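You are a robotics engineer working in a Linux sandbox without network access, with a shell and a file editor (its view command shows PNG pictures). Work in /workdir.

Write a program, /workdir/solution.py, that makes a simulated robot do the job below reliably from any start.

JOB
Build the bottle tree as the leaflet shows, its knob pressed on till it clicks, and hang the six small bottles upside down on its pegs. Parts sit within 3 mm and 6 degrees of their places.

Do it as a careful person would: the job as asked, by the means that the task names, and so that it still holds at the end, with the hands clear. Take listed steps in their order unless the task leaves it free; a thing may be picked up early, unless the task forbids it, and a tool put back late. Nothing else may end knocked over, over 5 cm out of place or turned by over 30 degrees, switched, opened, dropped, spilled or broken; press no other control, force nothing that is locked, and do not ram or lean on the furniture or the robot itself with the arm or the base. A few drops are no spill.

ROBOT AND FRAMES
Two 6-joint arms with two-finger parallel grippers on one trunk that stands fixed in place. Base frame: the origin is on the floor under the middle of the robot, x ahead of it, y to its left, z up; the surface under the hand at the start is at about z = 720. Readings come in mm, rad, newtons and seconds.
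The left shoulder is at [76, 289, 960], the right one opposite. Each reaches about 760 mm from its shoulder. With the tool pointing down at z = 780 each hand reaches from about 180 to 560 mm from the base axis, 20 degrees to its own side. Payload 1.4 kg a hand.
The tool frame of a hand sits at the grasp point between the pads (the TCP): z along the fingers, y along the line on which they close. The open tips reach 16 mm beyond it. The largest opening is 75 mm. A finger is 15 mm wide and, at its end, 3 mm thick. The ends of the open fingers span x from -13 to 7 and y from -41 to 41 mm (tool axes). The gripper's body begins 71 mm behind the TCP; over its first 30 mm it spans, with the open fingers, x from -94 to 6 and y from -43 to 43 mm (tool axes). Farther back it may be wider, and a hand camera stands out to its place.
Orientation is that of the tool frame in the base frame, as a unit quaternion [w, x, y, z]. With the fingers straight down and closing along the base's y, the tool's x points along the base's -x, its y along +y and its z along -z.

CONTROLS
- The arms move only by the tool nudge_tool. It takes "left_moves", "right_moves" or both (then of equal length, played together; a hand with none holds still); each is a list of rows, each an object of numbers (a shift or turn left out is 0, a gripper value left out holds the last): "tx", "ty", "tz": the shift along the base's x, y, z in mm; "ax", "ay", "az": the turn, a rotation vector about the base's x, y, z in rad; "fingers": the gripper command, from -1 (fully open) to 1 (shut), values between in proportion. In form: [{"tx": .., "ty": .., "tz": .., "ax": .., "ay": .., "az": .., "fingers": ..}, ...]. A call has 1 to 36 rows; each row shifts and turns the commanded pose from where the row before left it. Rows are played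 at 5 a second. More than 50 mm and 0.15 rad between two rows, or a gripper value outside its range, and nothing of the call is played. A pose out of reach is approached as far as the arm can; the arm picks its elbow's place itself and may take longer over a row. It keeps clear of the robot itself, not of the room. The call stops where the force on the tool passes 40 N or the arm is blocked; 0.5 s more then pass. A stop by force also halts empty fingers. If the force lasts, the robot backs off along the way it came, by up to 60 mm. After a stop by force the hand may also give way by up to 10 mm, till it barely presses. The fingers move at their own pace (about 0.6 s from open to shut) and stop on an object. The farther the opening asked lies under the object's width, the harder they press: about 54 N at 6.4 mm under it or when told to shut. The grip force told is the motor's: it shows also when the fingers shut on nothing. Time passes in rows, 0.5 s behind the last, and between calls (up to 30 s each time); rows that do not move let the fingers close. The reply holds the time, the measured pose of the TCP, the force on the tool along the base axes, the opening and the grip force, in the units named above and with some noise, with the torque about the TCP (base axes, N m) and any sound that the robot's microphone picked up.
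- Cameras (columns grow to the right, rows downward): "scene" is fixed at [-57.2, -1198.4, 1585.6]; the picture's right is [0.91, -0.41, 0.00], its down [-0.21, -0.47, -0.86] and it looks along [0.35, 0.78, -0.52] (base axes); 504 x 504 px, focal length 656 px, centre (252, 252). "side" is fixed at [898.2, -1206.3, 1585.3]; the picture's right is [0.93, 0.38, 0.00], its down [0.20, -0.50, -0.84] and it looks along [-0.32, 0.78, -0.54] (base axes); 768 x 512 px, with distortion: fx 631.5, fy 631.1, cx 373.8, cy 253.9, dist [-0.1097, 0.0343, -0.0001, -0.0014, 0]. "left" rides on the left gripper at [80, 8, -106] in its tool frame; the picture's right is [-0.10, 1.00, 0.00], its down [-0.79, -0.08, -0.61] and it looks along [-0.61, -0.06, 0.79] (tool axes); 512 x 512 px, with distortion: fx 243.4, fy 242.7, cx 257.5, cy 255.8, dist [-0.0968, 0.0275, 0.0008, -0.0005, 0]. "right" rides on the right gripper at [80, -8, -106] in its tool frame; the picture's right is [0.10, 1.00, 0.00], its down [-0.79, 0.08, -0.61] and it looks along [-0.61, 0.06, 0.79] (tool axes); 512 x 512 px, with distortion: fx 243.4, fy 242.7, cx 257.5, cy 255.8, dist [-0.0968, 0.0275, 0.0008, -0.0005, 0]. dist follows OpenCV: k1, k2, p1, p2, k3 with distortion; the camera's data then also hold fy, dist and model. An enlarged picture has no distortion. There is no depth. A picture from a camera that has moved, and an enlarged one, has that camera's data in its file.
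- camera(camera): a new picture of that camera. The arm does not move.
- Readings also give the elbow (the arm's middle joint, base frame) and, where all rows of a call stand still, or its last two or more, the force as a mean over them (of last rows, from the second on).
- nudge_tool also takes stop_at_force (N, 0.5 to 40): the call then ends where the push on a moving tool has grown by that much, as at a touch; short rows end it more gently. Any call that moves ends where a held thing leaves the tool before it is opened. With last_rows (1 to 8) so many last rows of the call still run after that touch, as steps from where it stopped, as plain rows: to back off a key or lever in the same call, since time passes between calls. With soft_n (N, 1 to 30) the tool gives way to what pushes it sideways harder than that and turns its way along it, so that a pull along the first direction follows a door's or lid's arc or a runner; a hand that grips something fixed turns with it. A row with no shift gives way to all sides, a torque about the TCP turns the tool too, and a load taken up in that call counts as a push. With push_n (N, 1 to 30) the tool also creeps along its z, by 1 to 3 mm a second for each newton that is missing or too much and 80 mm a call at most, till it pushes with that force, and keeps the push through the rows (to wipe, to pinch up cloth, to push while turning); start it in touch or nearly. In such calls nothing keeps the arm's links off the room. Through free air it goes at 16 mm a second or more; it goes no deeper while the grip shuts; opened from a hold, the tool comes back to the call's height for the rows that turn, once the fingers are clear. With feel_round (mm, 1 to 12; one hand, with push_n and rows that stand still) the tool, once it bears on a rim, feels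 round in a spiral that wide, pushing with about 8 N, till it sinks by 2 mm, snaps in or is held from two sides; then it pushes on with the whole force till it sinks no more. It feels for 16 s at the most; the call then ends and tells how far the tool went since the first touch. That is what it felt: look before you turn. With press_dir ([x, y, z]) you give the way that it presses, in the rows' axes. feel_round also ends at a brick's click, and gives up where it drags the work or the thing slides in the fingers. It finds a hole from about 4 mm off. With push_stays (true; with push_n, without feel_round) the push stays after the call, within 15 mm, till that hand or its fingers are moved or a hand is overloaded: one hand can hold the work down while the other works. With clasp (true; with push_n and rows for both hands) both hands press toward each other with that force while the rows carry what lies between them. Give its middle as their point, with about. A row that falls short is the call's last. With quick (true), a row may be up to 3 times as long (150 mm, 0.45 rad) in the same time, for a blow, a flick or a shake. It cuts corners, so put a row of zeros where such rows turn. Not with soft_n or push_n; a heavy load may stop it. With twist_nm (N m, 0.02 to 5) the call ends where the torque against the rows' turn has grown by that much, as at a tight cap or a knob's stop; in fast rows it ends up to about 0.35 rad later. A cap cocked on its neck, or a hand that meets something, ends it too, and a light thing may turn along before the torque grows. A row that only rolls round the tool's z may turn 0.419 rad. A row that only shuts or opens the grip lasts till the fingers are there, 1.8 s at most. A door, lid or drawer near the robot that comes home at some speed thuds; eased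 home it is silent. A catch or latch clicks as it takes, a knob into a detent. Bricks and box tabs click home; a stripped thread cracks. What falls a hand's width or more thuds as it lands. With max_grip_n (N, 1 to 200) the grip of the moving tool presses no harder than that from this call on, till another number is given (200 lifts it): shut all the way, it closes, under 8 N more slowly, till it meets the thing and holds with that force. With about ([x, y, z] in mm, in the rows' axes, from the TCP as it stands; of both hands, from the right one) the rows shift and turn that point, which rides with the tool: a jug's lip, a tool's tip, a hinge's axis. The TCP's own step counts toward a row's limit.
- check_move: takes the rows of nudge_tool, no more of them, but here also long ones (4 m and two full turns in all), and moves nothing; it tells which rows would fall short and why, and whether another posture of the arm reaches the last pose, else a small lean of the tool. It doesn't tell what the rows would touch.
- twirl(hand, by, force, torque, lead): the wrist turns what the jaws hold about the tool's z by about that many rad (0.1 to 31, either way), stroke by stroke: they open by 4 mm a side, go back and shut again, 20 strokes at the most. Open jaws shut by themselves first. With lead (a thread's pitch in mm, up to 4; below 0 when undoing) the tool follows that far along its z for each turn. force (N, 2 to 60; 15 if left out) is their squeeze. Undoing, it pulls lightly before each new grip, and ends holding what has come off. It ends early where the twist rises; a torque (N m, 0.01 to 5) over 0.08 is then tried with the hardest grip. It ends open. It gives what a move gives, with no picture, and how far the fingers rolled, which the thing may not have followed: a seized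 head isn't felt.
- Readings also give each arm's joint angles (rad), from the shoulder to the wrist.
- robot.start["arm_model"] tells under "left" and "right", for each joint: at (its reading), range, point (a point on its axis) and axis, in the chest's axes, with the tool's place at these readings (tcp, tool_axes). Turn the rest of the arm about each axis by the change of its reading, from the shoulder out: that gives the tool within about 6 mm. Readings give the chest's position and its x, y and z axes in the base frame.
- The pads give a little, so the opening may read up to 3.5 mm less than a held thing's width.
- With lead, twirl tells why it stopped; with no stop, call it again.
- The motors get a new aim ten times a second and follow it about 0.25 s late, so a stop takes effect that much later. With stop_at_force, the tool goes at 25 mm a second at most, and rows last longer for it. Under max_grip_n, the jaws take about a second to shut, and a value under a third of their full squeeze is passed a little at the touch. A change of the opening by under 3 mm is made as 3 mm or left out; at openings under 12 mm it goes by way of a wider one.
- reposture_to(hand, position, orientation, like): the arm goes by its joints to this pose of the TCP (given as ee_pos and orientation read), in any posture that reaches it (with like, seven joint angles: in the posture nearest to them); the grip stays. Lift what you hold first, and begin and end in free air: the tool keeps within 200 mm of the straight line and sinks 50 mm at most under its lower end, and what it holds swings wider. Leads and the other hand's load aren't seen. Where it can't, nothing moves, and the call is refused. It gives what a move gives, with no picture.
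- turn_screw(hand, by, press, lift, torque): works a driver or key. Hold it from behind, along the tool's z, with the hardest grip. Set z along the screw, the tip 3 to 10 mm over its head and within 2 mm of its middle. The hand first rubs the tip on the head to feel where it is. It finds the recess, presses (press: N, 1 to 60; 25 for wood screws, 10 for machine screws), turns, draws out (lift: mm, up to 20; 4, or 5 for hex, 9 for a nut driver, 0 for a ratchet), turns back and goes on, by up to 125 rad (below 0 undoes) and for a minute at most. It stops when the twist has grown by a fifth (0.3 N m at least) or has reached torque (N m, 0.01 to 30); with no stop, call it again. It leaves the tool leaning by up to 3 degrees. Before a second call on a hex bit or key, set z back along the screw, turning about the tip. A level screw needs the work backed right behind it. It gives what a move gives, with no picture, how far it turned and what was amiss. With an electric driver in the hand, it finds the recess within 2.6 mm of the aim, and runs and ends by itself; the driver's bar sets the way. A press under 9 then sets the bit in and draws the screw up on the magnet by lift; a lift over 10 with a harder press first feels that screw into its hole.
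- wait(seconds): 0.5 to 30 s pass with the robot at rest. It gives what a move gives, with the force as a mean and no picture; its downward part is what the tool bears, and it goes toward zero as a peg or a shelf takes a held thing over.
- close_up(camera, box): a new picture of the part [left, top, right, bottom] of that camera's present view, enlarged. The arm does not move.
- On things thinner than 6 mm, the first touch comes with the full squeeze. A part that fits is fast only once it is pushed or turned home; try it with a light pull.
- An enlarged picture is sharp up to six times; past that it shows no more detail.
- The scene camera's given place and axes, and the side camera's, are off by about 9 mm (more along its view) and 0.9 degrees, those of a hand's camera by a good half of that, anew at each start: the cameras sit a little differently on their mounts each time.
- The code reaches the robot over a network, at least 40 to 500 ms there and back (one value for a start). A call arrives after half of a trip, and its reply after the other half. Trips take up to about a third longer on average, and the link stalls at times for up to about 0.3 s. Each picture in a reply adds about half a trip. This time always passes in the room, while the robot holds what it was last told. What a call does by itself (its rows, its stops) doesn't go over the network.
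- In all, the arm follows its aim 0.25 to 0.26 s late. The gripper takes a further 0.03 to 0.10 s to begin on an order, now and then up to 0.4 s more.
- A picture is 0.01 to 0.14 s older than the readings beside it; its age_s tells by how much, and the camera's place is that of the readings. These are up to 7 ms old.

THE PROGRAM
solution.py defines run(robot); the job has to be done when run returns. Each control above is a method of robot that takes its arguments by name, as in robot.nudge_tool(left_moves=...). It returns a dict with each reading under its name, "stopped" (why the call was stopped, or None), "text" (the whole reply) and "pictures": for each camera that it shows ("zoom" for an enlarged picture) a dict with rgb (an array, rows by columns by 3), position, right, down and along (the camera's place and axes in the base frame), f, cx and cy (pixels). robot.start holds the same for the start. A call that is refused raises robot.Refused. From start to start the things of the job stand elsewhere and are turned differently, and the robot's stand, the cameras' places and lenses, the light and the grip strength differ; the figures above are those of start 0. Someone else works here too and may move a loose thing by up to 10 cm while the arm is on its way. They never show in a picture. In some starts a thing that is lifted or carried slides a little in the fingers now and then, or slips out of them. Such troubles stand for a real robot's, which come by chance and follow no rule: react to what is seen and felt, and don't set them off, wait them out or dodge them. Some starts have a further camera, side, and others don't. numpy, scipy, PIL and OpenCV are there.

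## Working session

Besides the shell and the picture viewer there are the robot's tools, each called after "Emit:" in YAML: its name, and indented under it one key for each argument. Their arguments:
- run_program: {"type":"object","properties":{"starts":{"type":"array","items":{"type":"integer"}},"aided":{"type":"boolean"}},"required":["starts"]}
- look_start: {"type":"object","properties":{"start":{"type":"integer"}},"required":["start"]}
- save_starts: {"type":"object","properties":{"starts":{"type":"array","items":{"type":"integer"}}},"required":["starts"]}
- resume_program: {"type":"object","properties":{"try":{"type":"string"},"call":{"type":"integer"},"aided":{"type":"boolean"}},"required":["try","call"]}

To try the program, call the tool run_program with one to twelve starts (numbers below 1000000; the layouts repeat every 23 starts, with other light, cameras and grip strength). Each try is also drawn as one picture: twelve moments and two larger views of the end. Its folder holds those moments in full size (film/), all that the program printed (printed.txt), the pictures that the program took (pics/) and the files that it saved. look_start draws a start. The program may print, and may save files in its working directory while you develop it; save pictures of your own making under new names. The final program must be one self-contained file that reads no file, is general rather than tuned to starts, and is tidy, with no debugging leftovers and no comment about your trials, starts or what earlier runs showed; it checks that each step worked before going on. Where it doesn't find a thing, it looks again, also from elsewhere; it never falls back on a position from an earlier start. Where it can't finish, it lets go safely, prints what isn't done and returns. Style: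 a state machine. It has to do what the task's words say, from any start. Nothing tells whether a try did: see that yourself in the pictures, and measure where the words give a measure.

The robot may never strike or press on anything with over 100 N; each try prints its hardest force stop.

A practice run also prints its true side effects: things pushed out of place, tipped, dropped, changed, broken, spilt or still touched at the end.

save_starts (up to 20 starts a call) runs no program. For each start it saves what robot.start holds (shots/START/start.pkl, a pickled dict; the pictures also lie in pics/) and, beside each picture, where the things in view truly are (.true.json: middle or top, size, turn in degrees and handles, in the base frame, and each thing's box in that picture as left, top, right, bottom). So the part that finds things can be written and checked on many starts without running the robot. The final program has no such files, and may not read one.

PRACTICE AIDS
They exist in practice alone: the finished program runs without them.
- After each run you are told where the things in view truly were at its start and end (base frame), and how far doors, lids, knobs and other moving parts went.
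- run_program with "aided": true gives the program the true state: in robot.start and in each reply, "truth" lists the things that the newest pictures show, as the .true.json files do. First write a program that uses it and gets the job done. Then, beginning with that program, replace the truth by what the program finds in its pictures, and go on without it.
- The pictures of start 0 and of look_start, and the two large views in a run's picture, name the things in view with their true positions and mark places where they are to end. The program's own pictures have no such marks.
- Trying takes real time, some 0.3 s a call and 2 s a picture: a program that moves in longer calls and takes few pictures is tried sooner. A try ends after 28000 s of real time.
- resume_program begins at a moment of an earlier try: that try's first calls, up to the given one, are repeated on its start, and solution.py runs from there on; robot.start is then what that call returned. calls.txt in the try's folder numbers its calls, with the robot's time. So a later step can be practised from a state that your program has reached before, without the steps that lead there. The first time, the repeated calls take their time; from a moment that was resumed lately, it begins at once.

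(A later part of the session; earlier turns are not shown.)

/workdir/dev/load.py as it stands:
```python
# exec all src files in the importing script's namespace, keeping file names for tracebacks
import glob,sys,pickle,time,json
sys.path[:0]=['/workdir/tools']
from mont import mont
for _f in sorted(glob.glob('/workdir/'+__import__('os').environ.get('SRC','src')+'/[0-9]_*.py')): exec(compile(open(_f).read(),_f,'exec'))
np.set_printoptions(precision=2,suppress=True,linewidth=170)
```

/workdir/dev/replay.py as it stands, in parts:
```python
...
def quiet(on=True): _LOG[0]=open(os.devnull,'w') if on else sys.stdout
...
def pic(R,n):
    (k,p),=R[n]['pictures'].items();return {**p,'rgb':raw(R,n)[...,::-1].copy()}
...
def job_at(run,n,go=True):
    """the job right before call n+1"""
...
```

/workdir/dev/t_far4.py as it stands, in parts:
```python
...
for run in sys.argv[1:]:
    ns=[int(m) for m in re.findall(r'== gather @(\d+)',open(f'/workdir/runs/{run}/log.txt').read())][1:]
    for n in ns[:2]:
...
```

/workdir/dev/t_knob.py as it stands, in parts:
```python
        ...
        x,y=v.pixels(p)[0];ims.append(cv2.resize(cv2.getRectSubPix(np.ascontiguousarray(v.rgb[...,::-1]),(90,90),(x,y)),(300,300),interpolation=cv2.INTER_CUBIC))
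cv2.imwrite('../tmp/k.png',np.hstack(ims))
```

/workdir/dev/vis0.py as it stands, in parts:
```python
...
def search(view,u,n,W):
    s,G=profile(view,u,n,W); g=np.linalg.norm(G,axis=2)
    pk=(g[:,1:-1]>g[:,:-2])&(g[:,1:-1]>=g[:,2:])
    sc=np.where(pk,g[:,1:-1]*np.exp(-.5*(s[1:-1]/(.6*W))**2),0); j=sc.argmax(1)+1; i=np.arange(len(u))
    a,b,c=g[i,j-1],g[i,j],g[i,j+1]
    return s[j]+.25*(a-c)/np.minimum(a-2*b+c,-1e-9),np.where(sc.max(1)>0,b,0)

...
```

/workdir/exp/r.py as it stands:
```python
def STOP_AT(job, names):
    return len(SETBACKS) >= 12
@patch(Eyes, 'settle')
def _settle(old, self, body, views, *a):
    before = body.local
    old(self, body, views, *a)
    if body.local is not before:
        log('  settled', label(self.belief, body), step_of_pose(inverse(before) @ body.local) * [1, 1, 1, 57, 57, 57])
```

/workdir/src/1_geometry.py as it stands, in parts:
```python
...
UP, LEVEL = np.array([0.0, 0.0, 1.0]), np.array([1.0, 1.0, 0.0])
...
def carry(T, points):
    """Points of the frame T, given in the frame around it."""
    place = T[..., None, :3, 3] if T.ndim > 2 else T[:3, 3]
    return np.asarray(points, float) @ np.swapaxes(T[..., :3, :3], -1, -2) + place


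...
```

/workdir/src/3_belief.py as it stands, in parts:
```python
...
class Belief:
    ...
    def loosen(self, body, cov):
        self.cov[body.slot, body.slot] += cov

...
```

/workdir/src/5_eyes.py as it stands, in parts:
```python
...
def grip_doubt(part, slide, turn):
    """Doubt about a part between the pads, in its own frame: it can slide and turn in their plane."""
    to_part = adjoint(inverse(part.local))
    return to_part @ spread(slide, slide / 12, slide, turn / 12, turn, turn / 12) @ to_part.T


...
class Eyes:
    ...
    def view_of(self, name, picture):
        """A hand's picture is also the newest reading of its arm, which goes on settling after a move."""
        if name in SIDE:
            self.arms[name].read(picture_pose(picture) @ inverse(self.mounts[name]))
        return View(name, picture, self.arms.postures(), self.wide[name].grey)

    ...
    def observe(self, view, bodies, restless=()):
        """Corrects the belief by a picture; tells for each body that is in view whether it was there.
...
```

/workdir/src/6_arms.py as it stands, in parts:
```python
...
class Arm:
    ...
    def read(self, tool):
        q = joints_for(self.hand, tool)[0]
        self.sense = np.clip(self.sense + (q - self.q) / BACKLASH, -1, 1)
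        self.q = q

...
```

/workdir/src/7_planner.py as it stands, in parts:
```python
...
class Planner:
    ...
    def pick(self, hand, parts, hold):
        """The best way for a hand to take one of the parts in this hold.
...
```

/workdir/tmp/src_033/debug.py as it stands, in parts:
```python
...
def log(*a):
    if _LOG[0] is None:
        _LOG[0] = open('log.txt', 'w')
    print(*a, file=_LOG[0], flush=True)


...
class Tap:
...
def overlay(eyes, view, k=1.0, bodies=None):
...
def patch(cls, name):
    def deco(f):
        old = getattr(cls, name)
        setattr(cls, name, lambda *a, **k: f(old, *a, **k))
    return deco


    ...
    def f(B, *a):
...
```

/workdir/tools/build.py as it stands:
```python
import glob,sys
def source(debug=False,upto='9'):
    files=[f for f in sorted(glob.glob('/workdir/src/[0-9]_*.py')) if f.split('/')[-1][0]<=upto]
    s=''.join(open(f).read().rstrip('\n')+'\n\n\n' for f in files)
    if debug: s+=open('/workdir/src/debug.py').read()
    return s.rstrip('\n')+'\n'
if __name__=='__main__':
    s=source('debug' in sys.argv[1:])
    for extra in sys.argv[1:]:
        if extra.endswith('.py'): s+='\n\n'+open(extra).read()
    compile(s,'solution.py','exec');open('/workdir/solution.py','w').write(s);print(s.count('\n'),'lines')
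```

Emit:
run_program:
  starts: [404,358,381,450,473,496,419]

```text
start 404: the program ran to its end; ended at 95 s after 48 calls; force stops 0; side effects: none; picture: runs/036_start404/film.png
truly, at the start (base frame, mm): bottle tree foot middle [485.0, -162.0, 785.0], turned -171.0 degrees; upper tier middle [617.0, 98.0, 768.0], turned -162.0 degrees; draining peg middle [418.0, 191.0, 785.0], turned -100.0 degrees; small sauce bottle middle [408.0, -378.0, 800.0], turned 136.0 degrees; draining peg middle [468.0, 182.0, 785.0], turned -100.0 degrees; small sauce bottle middle [358.0, -493.0, 800.0], turned -159.0 degrees; draining peg middle [410.0, 141.0, 785.0], turned -100.0 degrees; small sauce bottle middle [604.0, -602.0, 800.0], turned 40.0 degrees; draining peg middle [459.0, 133.0, 785.0], turned -100.0 degrees; small sauce bottle middle [499.0, -430.0, 800.0], turned 41.0 degrees; draining peg middle [401.0, 92.0, 785.0], turned -100.0 degrees; small sauce bottle middle [710.0, -217.0, 800.0], turned -147.0 degrees; draining peg middle [450.0, 84.0, 785.0], turned -100.0 degrees; small sauce bottle middle [822.0, -227.0, 800.0], turned 79.0 degrees; top knob middle [616.0, 330.0, 738.0], turned 44.0 degrees; peg holder middle [434.0, 137.0, 740.0], turned -100.0 degrees
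truly, at the end (base frame, mm): bottle tree foot middle [485.0, -162.0, 785.0], turned -171.0 degrees; upper tier middle [617.0, 98.0, 768.0], turned -162.0 degrees; draining peg middle [418.0, 191.0, 785.0], turned -100.0 degrees; small sauce bottle middle [408.0, -378.0, 800.0], turned 136.0 degrees; draining peg middle [468.0, 182.0, 785.0], turned -100.0 degrees; small sauce bottle middle [358.0, -493.0, 800.0], turned -159.0 degrees; draining peg middle [410.0, 141.0, 785.0], turned -100.0 degrees; small sauce bottle middle [604.0, -602.0, 800.0], turned 40.0 degrees; draining peg middle [459.0, 133.0, 785.0], turned -100.0 degrees; small sauce bottle middle [499.0, -430.0, 800.0], turned 41.0 degrees; draining peg middle [401.0, 92.0, 785.0], turned -100.0 degrees; small sauce bottle middle [509.0, -529.0, 800.0], turned -147.0 degrees; draining peg middle [450.0, 84.0, 785.0], turned -100.0 degrees; small sauce bottle middle [404.0, 330.0, 800.0], turned 136.0 degrees; top knob middle [616.0, 330.0, 738.0], turned 44.0 degrees; peg holder middle [434.0, 137.0, 740.0], turned -100.0 degrees
calls 48 t 94 cpu 23 {'survey': 1, 'turn': 0, 'fetch': 3, 'enter': 0, 'regrip': 0, 'put_down': 2, 'check': 0} []

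start 358: the program ran to its end; ended at 100 s after 58 calls; force stops 0; side effects: none; picture: runs/036_start358/film.png
truly, at the start (base frame, mm): bottle tree foot middle [485.0, -162.0, 785.0], turned -171.0 degrees; upper tier middle [617.0, 98.0, 768.0], turned -162.0 degrees; draining peg middle [418.0, 191.0, 785.0], turned -100.0 degrees; small sauce bottle middle [408.0, -378.0, 800.0], turned 136.0 degrees; draining peg middle [468.0, 182.0, 785.0], turned -100.0 degrees; small sauce bottle middle [358.0, -493.0, 800.0], turned -159.0 degrees; draining peg middle [410.0, 141.0, 785.0], turned -100.0 degrees; small sauce bottle middle [604.0, -602.0, 800.0], turned 40.0 degrees; draining peg middle [459.0, 133.0, 785.0], turned -100.0 degrees; small sauce bottle middle [499.0, -430.0, 800.0], turned 41.0 degrees; draining peg middle [401.0, 92.0, 785.0], turned -100.0 degrees; small sauce bottle middle [710.0, -217.0, 800.0], turned -147.0 degrees; draining peg middle [450.0, 84.0, 785.0], turned -100.0 degrees; small sauce bottle middle [822.0, -227.0, 800.0], turned 79.0 degrees; top knob middle [616.0, 330.0, 738.0], turned 44.0 degrees; peg holder middle [434.0, 137.0, 740.0], turned -100.0 degrees
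truly, at the end (base frame, mm): bottle tree foot middle [485.0, -162.0, 785.0], turned -171.0 degrees; upper tier middle [617.0, 98.0, 768.0], turned -162.0 degrees; draining peg middle [418.0, 191.0, 785.0], turned -100.0 degrees; small sauce bottle middle [408.0, -378.0, 800.0], turned 136.0 degrees; draining peg middle [468.0, 182.0, 785.0], turned -100.0 degrees; small sauce bottle middle [358.0, -493.0, 800.0], turned -159.0 degrees; draining peg middle [410.0, 141.0, 785.0], turned -100.0 degrees; small sauce bottle middle [604.0, -602.0, 800.0], turned 40.0 degrees; draining peg middle [459.0, 133.0, 785.0], turned -100.0 degrees; small sauce bottle middle [499.0, -430.0, 800.0], turned 41.0 degrees; draining peg middle [401.0, 92.0, 785.0], turned -100.0 degrees; small sauce bottle middle [505.0, -538.0, 800.0], turned -148.0 degrees; draining peg middle [450.0, 84.0, 785.0], turned -100.0 degrees; small sauce bottle middle [408.0, 331.0, 800.0], turned 136.0 degrees; top knob middle [616.0, 330.0, 738.0], turned 44.0 degrees; peg holder middle [434.0, 137.0, 740.0], turned -100.0 degrees
calls 58 t 99 cpu 23 {'survey': 1, 'turn': 0, 'fetch': 3, 'enter': 0, 'regrip': 0, 'put_down': 2, 'check': 0} []

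start 381: the program ran to its end; ended at 89 s after 49 calls; force stops 0; side effects: none; picture: runs/036_start381/film.png
truly, at the start (base frame, mm): bottle tree foot middle [485.0, -162.0, 785.0], turned -171.0 degrees; upper tier middle [617.0, 98.0, 768.0], turned -162.0 degrees; draining peg middle [418.0, 191.0, 785.0], turned -100.0 degrees; small sauce bottle middle [408.0, -378.0, 800.0], turned 136.0 degrees; draining peg middle [468.0, 182.0, 785.0], turned -100.0 degrees; small sauce bottle middle [358.0, -493.0, 800.0], turned -159.0 degrees; draining peg middle [410.0, 141.0, 785.0], turned -100.0 degrees; small sauce bottle middle [604.0, -602.0, 800.0], turned 40.0 degrees; draining peg middle [459.0, 133.0, 785.0], turned -100.0 degrees; small sauce bottle middle [499.0, -430.0, 800.0], turned 41.0 degrees; draining peg middle [401.0, 92.0, 785.0], turned -100.0 degrees; small sauce bottle middle [710.0, -217.0, 800.0], turned -147.0 degrees; draining peg middle [450.0, 84.0, 785.0], turned -100.0 degrees; small sauce bottle middle [822.0, -227.0, 800.0], turned 79.0 degrees; top knob middle [616.0, 330.0, 738.0], turned 44.0 degrees; peg holder middle [434.0, 137.0, 740.0], turned -100.0 degrees
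truly, at the end (base frame, mm): bottle tree foot middle [485.0, -162.0, 785.0], turned -171.0 degrees; upper tier middle [617.0, 98.0, 768.0], turned -162.0 degrees; draining peg middle [418.0, 191.0, 785.0], turned -100.0 degrees; small sauce bottle middle [408.0, -378.0, 800.0], turned 136.0 degrees; draining peg middle [468.0, 182.0, 785.0], turned -100.0 degrees; small sauce bottle middle [358.0, -493.0, 800.0], turned -159.0 degrees; draining peg middle [410.0, 141.0, 785.0], turned -100.0 degrees; small sauce bottle middle [604.0, -602.0, 800.0], turned 40.0 degrees; draining peg middle [459.0, 133.0, 785.0], turned -100.0 degrees; small sauce bottle middle [499.0, -430.0, 800.0], turned 41.0 degrees; draining peg middle [401.0, 92.0, 785.0], turned -100.0 degrees; small sauce bottle middle [513.0, -528.0, 800.0], turned -147.0 degrees; draining peg middle [450.0, 84.0, 785.0], turned -100.0 degrees; small sauce bottle middle [401.0, 335.0, 800.0], turned 134.0 degrees; top knob middle [616.0, 330.0, 738.0], turned 44.0 degrees; peg holder middle [434.0, 137.0, 740.0], turned -100.0 degrees
calls 49 t 88 cpu 22 {'survey': 1, 'turn': 0, 'fetch': 3, 'enter': 0, 'regrip': 0, 'put_down': 2, 'check': 0} []

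start 450: the program ran to its end; ended at 86 s after 49 calls; force stops 0; side effects: none; picture: runs/036_start450/film.png
truly, at the start (base frame, mm): bottle tree foot middle [485.0, -162.0, 785.0], turned -171.0 degrees; upper tier middle [617.0, 98.0, 768.0], turned -162.0 degrees; draining peg middle [418.0, 191.0, 785.0], turned -100.0 degrees; small sauce bottle middle [408.0, -378.0, 800.0], turned 136.0 degrees; draining peg middle [468.0, 182.0, 785.0], turned -100.0 degrees; small sauce bottle middle [358.0, -493.0, 800.0], turned -159.0 degrees; draining peg middle [410.0, 141.0, 785.0], turned -100.0 degrees; small sauce bottle middle [604.0, -602.0, 800.0], turned 40.0 degrees; draining peg middle [459.0, 133.0, 785.0], turned -100.0 degrees; small sauce bottle middle [499.0, -430.0, 800.0], turned 41.0 degrees; draining peg middle [401.0, 92.0, 785.0], turned -100.0 degrees; small sauce bottle middle [710.0, -217.0, 800.0], turned -147.0 degrees; draining peg middle [450.0, 84.0, 785.0], turned -100.0 degrees; small sauce bottle middle [822.0, -227.0, 800.0], turned 79.0 degrees; top knob middle [616.0, 330.0, 738.0], turned 44.0 degrees; peg holder middle [434.0, 137.0, 740.0], turned -100.0 degrees
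truly, at the end (base frame, mm): bottle tree foot middle [485.0, -162.0, 785.0], turned -171.0 degrees; upper tier middle [617.0, 98.0, 768.0], turned -162.0 degrees; draining peg middle [418.0, 191.0, 785.0], turned -100.0 degrees; small sauce bottle middle [408.0, -378.0, 800.0], turned 136.0 degrees; draining peg middle [468.0, 182.0, 785.0], turned -100.0 degrees; small sauce bottle middle [358.0, -493.0, 800.0], turned -159.0 degrees; draining peg middle [410.0, 141.0, 785.0], turned -100.0 degrees; small sauce bottle middle [604.0, -602.0, 800.0], turned 40.0 degrees; draining peg middle [459.0, 133.0, 785.0], turned -100.0 degrees; small sauce bottle middle [499.0, -430.0, 800.0], turned 41.0 degrees; draining peg middle [401.0, 92.0, 785.0], turned -100.0 degrees; small sauce bottle middle [520.0, -526.0, 800.0], turned 169.0 degrees; draining peg middle [450.0, 84.0, 785.0], turned -100.0 degrees; small sauce bottle middle [401.0, 341.0, 800.0], turned 140.0 degrees; top knob middle [616.0, 330.0, 738.0], turned 44.0 degrees; peg holder middle [434.0, 137.0, 740.0], turned -100.0 degrees
calls 49 t 85 cpu 22 {'survey': 1, 'turn': 0, 'fetch': 3, 'enter': 0, 'regrip': 0, 'put_down': 2, 'check': 0} []

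start 473: the program ran to its end; ended at 123 s after 67 calls; force stops 0; side effects: none; picture: runs/036_start473/film.png
truly, at the start (base frame, mm): bottle tree foot middle [485.0, -162.0, 785.0], turned -171.0 degrees; upper tier middle [617.0, 98.0, 768.0], turned -162.0 degrees; draining peg middle [418.0, 191.0, 785.0], turned -100.0 degrees; small sauce bottle middle [408.0, -378.0, 800.0], turned 136.0 degrees; draining peg middle [468.0, 182.0, 785.0], turned -100.0 degrees; small sauce bottle middle [358.0, -493.0, 800.0], turned -159.0 degrees; draining peg middle [410.0, 141.0, 785.0], turned -100.0 degrees; small sauce bottle middle [604.0, -602.0, 800.0], turned 40.0 degrees; draining peg middle [459.0, 133.0, 785.0], turned -100.0 degrees; small sauce bottle middle [499.0, -430.0, 800.0], turned 41.0 degrees; draining peg middle [401.0, 92.0, 785.0], turned -100.0 degrees; small sauce bottle middle [710.0, -217.0, 800.0], turned -147.0 degrees; draining peg middle [450.0, 84.0, 785.0], turned -100.0 degrees; small sauce bottle middle [822.0, -227.0, 800.0], turned 79.0 degrees; top knob middle [616.0, 330.0, 738.0], turned 44.0 degrees; peg holder middle [434.0, 137.0, 740.0], turned -100.0 degrees
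truly, at the end (base frame, mm): bottle tree foot middle [485.0, -162.0, 785.0], turned -171.0 degrees; upper tier middle [617.0, 98.0, 768.0], turned -162.0 degrees; draining peg middle [418.0, 191.0, 785.0], turned -100.0 degrees; small sauce bottle middle [408.0, -378.0, 800.0], turned 136.0 degrees; draining peg middle [468.0, 182.0, 785.0], turned -100.0 degrees; small sauce bottle middle [358.0, -493.0, 800.0], turned -159.0 degrees; draining peg middle [410.0, 141.0, 785.0], turned -100.0 degrees; small sauce bottle middle [604.0, -602.0, 800.0], turned 40.0 degrees; draining peg middle [459.0, 133.0, 785.0], turned -100.0 degrees; small sauce bottle middle [499.0, -430.0, 800.0], turned 41.0 degrees; draining peg middle [401.0, 92.0, 785.0], turned -100.0 degrees; small sauce bottle middle [510.0, -536.0, 800.0], turned -146.0 degrees; draining peg middle [450.0, 84.0, 785.0], turned -100.0 degrees; small sauce bottle middle [383.0, 327.0, 800.0], turned 146.0 degrees; top knob middle [616.0, 330.0, 738.0], turned 44.0 degrees; peg holder middle [434.0, 137.0, 740.0], turned -100.0 degrees
calls 67 t 121 cpu 25 {'survey': 2, 'turn': 0, 'fetch': 4, 'enter': 0, 'regrip': 0, 'put_down': 3, 'check': 0} ['a move was cut short (stopped in row 7 (righ']

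start 496: the program ran to its end; ended at 93 s after 49 calls; force stops 0; side effects: none; picture: runs/036_start496/film.png
truly, at the start (base frame, mm): bottle tree foot middle [485.0, -162.0, 785.0], turned -171.0 degrees; upper tier middle [617.0, 98.0, 768.0], turned -162.0 degrees; draining peg middle [418.0, 191.0, 785.0], turned -100.0 degrees; small sauce bottle middle [408.0, -378.0, 800.0], turned 136.0 degrees; draining peg middle [468.0, 182.0, 785.0], turned -100.0 degrees; small sauce bottle middle [358.0, -493.0, 800.0], turned -159.0 degrees; draining peg middle [410.0, 141.0, 785.0], turned -100.0 degrees; small sauce bottle middle [604.0, -602.0, 800.0], turned 40.0 degrees; draining peg middle [459.0, 133.0, 785.0], turned -100.0 degrees; small sauce bottle middle [499.0, -430.0, 800.0], turned 41.0 degrees; draining peg middle [401.0, 92.0, 785.0], turned -100.0 degrees; small sauce bottle middle [710.0, -217.0, 800.0], turned -147.0 degrees; draining peg middle [450.0, 84.0, 785.0], turned -100.0 degrees; small sauce bottle middle [822.0, -227.0, 800.0], turned 79.0 degrees; top knob middle [616.0, 330.0, 738.0], turned 44.0 degrees; peg holder middle [434.0, 137.0, 740.0], turned -100.0 degrees
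truly, at the end (base frame, mm): bottle tree foot middle [485.0, -162.0, 785.0], turned -171.0 degrees; upper tier middle [617.0, 98.0, 768.0], turned -162.0 degrees; draining peg middle [418.0, 191.0, 785.0], turned -100.0 degrees; small sauce bottle middle [408.0, -378.0, 800.0], turned 136.0 degrees; draining peg middle [468.0, 182.0, 785.0], turned -100.0 degrees; small sauce bottle middle [358.0, -493.0, 800.0], turned -159.0 degrees; draining peg middle [410.0, 141.0, 785.0], turned -100.0 degrees; small sauce bottle middle [604.0, -602.0, 800.0], turned 40.0 degrees; draining peg middle [459.0, 133.0, 785.0], turned -100.0 degrees; small sauce bottle middle [499.0, -430.0, 800.0], turned 41.0 degrees; draining peg middle [401.0, 92.0, 785.0], turned -100.0 degrees; small sauce bottle middle [521.0, -529.0, 800.0], turned 167.0 degrees; draining peg middle [450.0, 84.0, 785.0], turned -100.0 degrees; small sauce bottle middle [393.0, 335.0, 800.0], turned 138.0 degrees; top knob middle [616.0, 330.0, 738.0], turned 44.0 degrees; peg holder middle [434.0, 137.0, 740.0], turned -100.0 degrees
calls 49 t 92 cpu 24 {'survey': 1, 'turn': 0, 'fetch': 3, 'enter': 0, 'regrip': 0, 'put_down': 2, 'check': 0} []

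start 419: the program ran to its end; ended at 56 s after 31 calls; force stops 0; side effects: none; picture: runs/036_start419/film.png
truly, at the start (base frame, mm): bottle tree foot middle [427.0, 4.0, 785.0], turned -105.0 degrees; upper tier middle [523.0, 480.0, 768.0], turned -37.0 degrees; draining peg middle [465.0, 330.0, 785.0], turned -94.0 degrees; small sauce bottle middle [756.0, 5.0, 800.0], turned -163.0 degrees; draining peg middle [515.0, 327.0, 785.0], turned -94.0 degrees; small sauce bottle middle [572.0, -244.0, 800.0], turned 0.0 degrees; draining peg middle [462.0, 280.0, 785.0], turned -94.0 degrees; small sauce bottle middle [697.0, -210.0, 800.0], turned 130.0 degrees; draining peg middle [512.0, 277.0, 785.0], turned -94.0 degrees; small sauce bottle middle [441.0, -259.0, 800.0], turned 14.0 degrees; draining peg middle [459.0, 230.0, 785.0], turned -94.0 degrees; small sauce bottle middle [685.0, -420.0, 800.0], turned -83.0 degrees; draining peg middle [509.0, 227.0, 785.0], turned -94.0 degrees; small sauce bottle middle [545.0, -389.0, 800.0], turned -107.0 degrees; top knob middle [398.0, 482.0, 738.0], turned -113.0 degrees; peg holder middle [487.0, 278.0, 740.0], turned -94.0 degrees
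truly, at the end (base frame, mm): bottle tree foot middle [427.0, 4.0, 785.0], turned -105.0 degrees; upper tier middle [523.0, 480.0, 768.0], turned -37.0 degrees; draining peg middle [465.0, 330.0, 785.0], turned -94.0 degrees; small sauce bottle middle [374.0, -369.0, 800.0], turned 152.0 degrees; draining peg middle [515.0, 327.0, 785.0], turned -94.0 degrees; small sauce bottle middle [572.0, -244.0, 800.0], turned 0.0 degrees; draining peg middle [462.0, 280.0, 785.0], turned -94.0 degrees; small sauce bottle middle [697.0, -210.0, 800.0], turned 130.0 degrees; draining peg middle [512.0, 277.0, 785.0], turned -94.0 degrees; small sauce bottle middle [441.0, -259.0, 800.0], turned 14.0 degrees; draining peg middle [459.0, 230.0, 785.0], turned -94.0 degrees; small sauce bottle middle [685.0, -420.0, 800.0], turned -83.0 degrees; draining peg middle [509.0, 227.0, 785.0], turned -94.0 degrees; small sauce bottle middle [545.0, -389.0, 800.0], turned -107.0 degrees; top knob middle [398.0, 482.0, 738.0], turned -113.0 degrees
calls 31 t 56 cpu 18 {'survey': 1, 'turn': 0, 'fetch': 2, 'enter': 0, 'regrip': 0, 'put_down': 1, 'check': 0} []
```

```bash
cd /workdir; grep -E "==|  take|  took|SETBACK|find" runs/036_start473/log.txt | cut -c1-170 | tail -n +14 | head -24; for s in 404 358 381 450 496 419; do grep "  took" runs/036_start$s/log.txt | tail -1 | cut -c1-170;  grep -E "look (right|left)|settled" runs/036_start$s/log.txt | tail -3 | cut -c1-170; done
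```

```text
== gather @15 t15 cpu13 
== fetch @15 t15 cpu13 right bott3
  take 2 [ 720.8 -199.9  851.9] room 0.64
  took [ 722.4 -199.8  852. ] room 0.63 tool [ 722.3 -197.9  851.6] q [ 12.  104.4 -47.8  -2.8  15.   -6.6] read [ 10.3 106.8 -51.    4.3  15.3 -10.1]
== choose @24 t46 cpu14 
== put_down @24 t46 cpu14 
== choose @31 t59 cpu15 
== gather @32 t59 cpu15 
== fetch @32 t59 cpu15 right bott4
  take 6 [ 825.4 -206.1  865.6] room -0.03
  took [ 827.1 -205.7  865.6] room -0.11 tool [ 824.6 -206.9  861.8] q [  13.   156.7 -110.5  -46.3   -4.2   -0.1] read [  10.8  158.1 -112.9  -37.9   -4.3   -4.1]
== choose @41 t77 cpu15 
== put_down @41 t77 cpu15 
  !! SETBACK a move was cut short (stopped in row 7 (right hand): the held thing left the tool; the commanded pose is now the measured one)
== recover @42 t84 cpu20 
== choose @44 t86 cpu20 
== survey @45 t86 cpu20 
  find bott4 True [ 819.9 -113.5  720. ] yaw -0 up 1.00
== choose @49 t86 cpu23 
== gather @50 t86 cpu23 
== fetch @50 t86 cpu23 right bott4
  take 5 [ 810.4 -116.4  865.8] room -0.08
  took [ 811.3 -116.8  865.8] room -0.12 tool [ 809.6 -116.1  864. ] q [  23.4  158.6 -114.8  -44.4    2.9   -0. ] read [  21.2  159.8 -117.1  -35.9    3.1   -4.2]
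== choose @59 t106 cpu23 
  took [ 827.9 -206.9  865.7] room -0.14 tool [ 826.7 -207.9  864.1] q [  12.8  159.6 -116.5  -44.2   -3.8   -0.6] read [  10.6  160.7 -118.8  -35.5   -3.7   -5.2]
  #36 look right f1210 bott1:q0.86
  #42 look right f243 bott1:q0.72s18d4
  #47 look right f243 bott1:q0.84s10d11 knob0:q0.70d2 peg5:q0.87s11d2
  took [ 826.  -203.2  865.5] room -0.07 tool [ 826.  -203.9  863.6] q [  13.4  159.5 -115.8  -45.    -4.4    0.4] read [  10.8  161.1 -118.9  -36.2   -4.1   -4.1]
  #46 look right f1117 bott4:q0.80
  #52 look right f243 bott4:q0.63s21d5
  #57 look right f243 bott4:q0.89d8 knob0:q0.90 peg5:q1.00s16d2
  took [ 827.3 -211.9  865.4] room -0.08 tool [ 826.2 -211.7  863.3] q [  12.2  157.9 -112.6  -46.6   -3.5    0.3] read [  10.5  159.3 -115.1  -37.9   -3.4   -3.9]
  #37 look right f1195 bott4:q0.80
  #43 look right f243 bott4:q0.81s35d8
  #48 look right f243 bott4:q0.86s9d7 knob0:q0.86 peg5:q1.00d2
  took [ 823.4 -211.3  865.6] room 0.05 tool [ 823.1 -212.1  865.2] q [  12.2  152.8 -102.5  -51.7   -3.2   -0.5] read [  10.5  155.  -106.8  -43.4   -2.9   -4.2]
  #37 look right f1118 bott3:q0.83
  #43 look right f243 bott3:q0.74s21d5
  #48 look right f243 bott3:q0.83s11d6 peg5:q0.01
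  took [ 822.9 -213.8  865.6] room 0.07 tool [ 821.9 -213.8  864. ] q [ 12.  151.5 -99.6 -53.   -3.5   0.1] read [  10.5  153.9 -104.7  -43.6   -3.2   -4.2]
  #37 look right f1161 bott1:q0.91s18
  #43 look right f243 bott1:q0.65d5
  #48 look right f243 bott1:q0.89s17d14 knob0:q0.89d3 peg5:q1.00
  took [748.1  10.6 852.7] room 0.33 tool [746.7  11.1 852.9] q [-35.9 136.5 -73.  -55.  -17.9   1.6] read [-37.4 136.7 -74.1 -57.1 -15.5   0.1]
  #20 look left f1094 bott0:q0.96s9d2
  #25 look left f243 bott0:q0.87d2 bott5:q0.72
  #30 look left f243 bott0:q0.83 bott3:q0.96s8 bott5:q0.95
```

```bash
cd /workdir/dev && cat > t_neck.py <<'E'
from replay import *
import re
quiet()
ims=[]
for run in sys.argv[1:]:
    L=open(f'/workdir/runs/{run}/log.txt').read()
    part=L[L.rindex('== put_down'):]
    n=int(re.search(r'#(\d+) look',part).group(1))
    J,r=job_at(run,n);b=J.part
    neck=lambda J:[carry(J.part.local,z*UP) for z in (146,0)]
    a=neck(J)
    v=J.eyes.view_of(J.pick.hand,pic(r.R,n))
    for _ in range(3):
        J.belief.loosen(b,grip_doubt(b,3,0.05));f=J.eyes.observe(v,[b])
    print(run,n,a,'->',neck(J),'q%.2f'%f[b].quality,re.findall(r'w([\d.]+) g',part)[:2])
    ims.append(overlay(J.eyes,v,1.5,[b])[0:500,250:520])
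cv2.imwrite('../tmp/k.png',np.hstack(ims))
E
export OMP_NUM_THREADS=1 OPENBLAS_NUM_THREADS=1; python t_neck.py 036_start{404,358,381,450,473,496}; grep -E "#(39|40|41|42|43) " ../runs/036_start473/log.txt | cut -c1-200
```

```text
036_start404 42 [array([-6.7,  0.3, 10.9]), array([139.2,   2.4,   6.6])] -> [array([-7.7, -0.6,  1.8]), array([138.3,   1.5,  -0.9])] q0.76 ['24.4', '24.4']
036_start358 52 [array([-7.8,  0.7,  9.5]), array([138.1,   1.3,   4.7])] -> [array([-7.3, -0.4, -1. ]), array([138.7,  -1.4,   1.2])] q0.88 ['24.5', '24.5']
036_start381 43 [array([-8.7,  1.5, 10.1]), array([137.2,   2.3,   4.5])] -> [array([-8.4,  1.8,  7.8]), array([137.6,   2.2,   4.4])] q0.82 ['24.5', '24.5']
036_start450 43 [array([-4.1, -0.1,  9.4]), array([141.7,   1.5,   1.7])] -> [array([-3.2, -0.4,  4.3]), array([142.8,   1.7,   2.6])] q0.67 ['24.5', '24.5']
036_start473 61 [array([-6.6,  0.4, 10.7]), array([139.4,  -0.4,   6.1])] -> [array([-6.8,  0.6,  7.6]), array([138. ,  -0.1, -11.1])] q0.76 ['24.5', '24.5']
036_start496 43 [array([-4.4, -0.2, 11.9]), array([141.6,  -0.6,  14.5])] -> [array([2.3, 0. , 1.7]), array([148.2,   0. ,  -5. ])] q0.83 ['24.5', '24.5']
  #39 t73 nudge r6 p[ 823.9 -226.3  845.4] F[-12.2  -1.3   3.5] w52.2 g0.0
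  #40 t75 nudge r1 p[ 823.4 -226.4  843.3] F[-12.4  -1.2   2.7] w24.5 g57.8
  #41 t77 nudge r8 p[ 821.3 -227.1  880.4] F[ 6.8  0.6 -5.5] w24.5 g57.9
  #42 t84 nudge r24 p[778.2 -41.5 949.3] F[ 0.3  0.8 -0.7] w0.0 g44.2 stopped in row 7 (right hand): the held thing left the tool; the commanded pose is now the measured one
  #43 t85 repos l0 p[ 308.3  326.8 1017. ] F[ 0.5  0.8 -0.2] w75.0 g0.1
```

View /workdir/tmp/k.png

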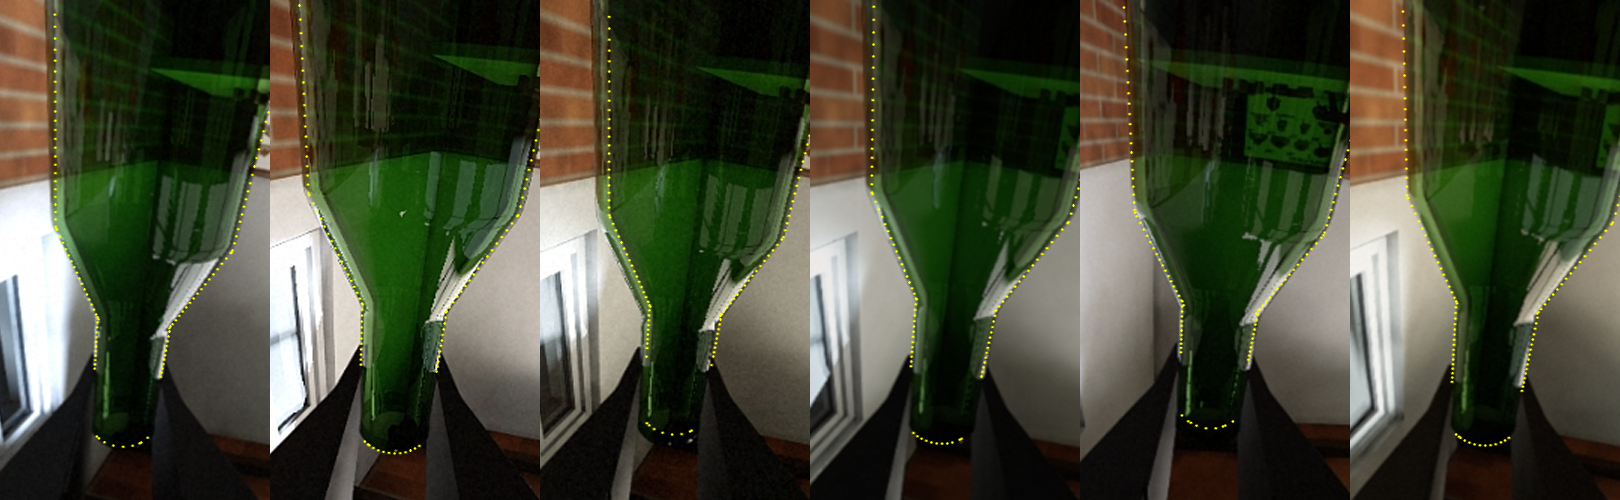

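```bash
cd /workdir && cat >> exp/r.py <<'E'
@patch(Belief, 'unlearn')
def _unlearn(old, self, hand):
    log('  UNLEARN', hand)
    print('UNLEARN', hand)
    old(self, hand)
E
python tools/build.py debug exp/r.py; rm -rf tmp/src_037; cp -r src tmp/src_037; df -h /workdir | tail -1
```

```text
3031 lines
/dev/vda        252G   18G   64G  22% /
```

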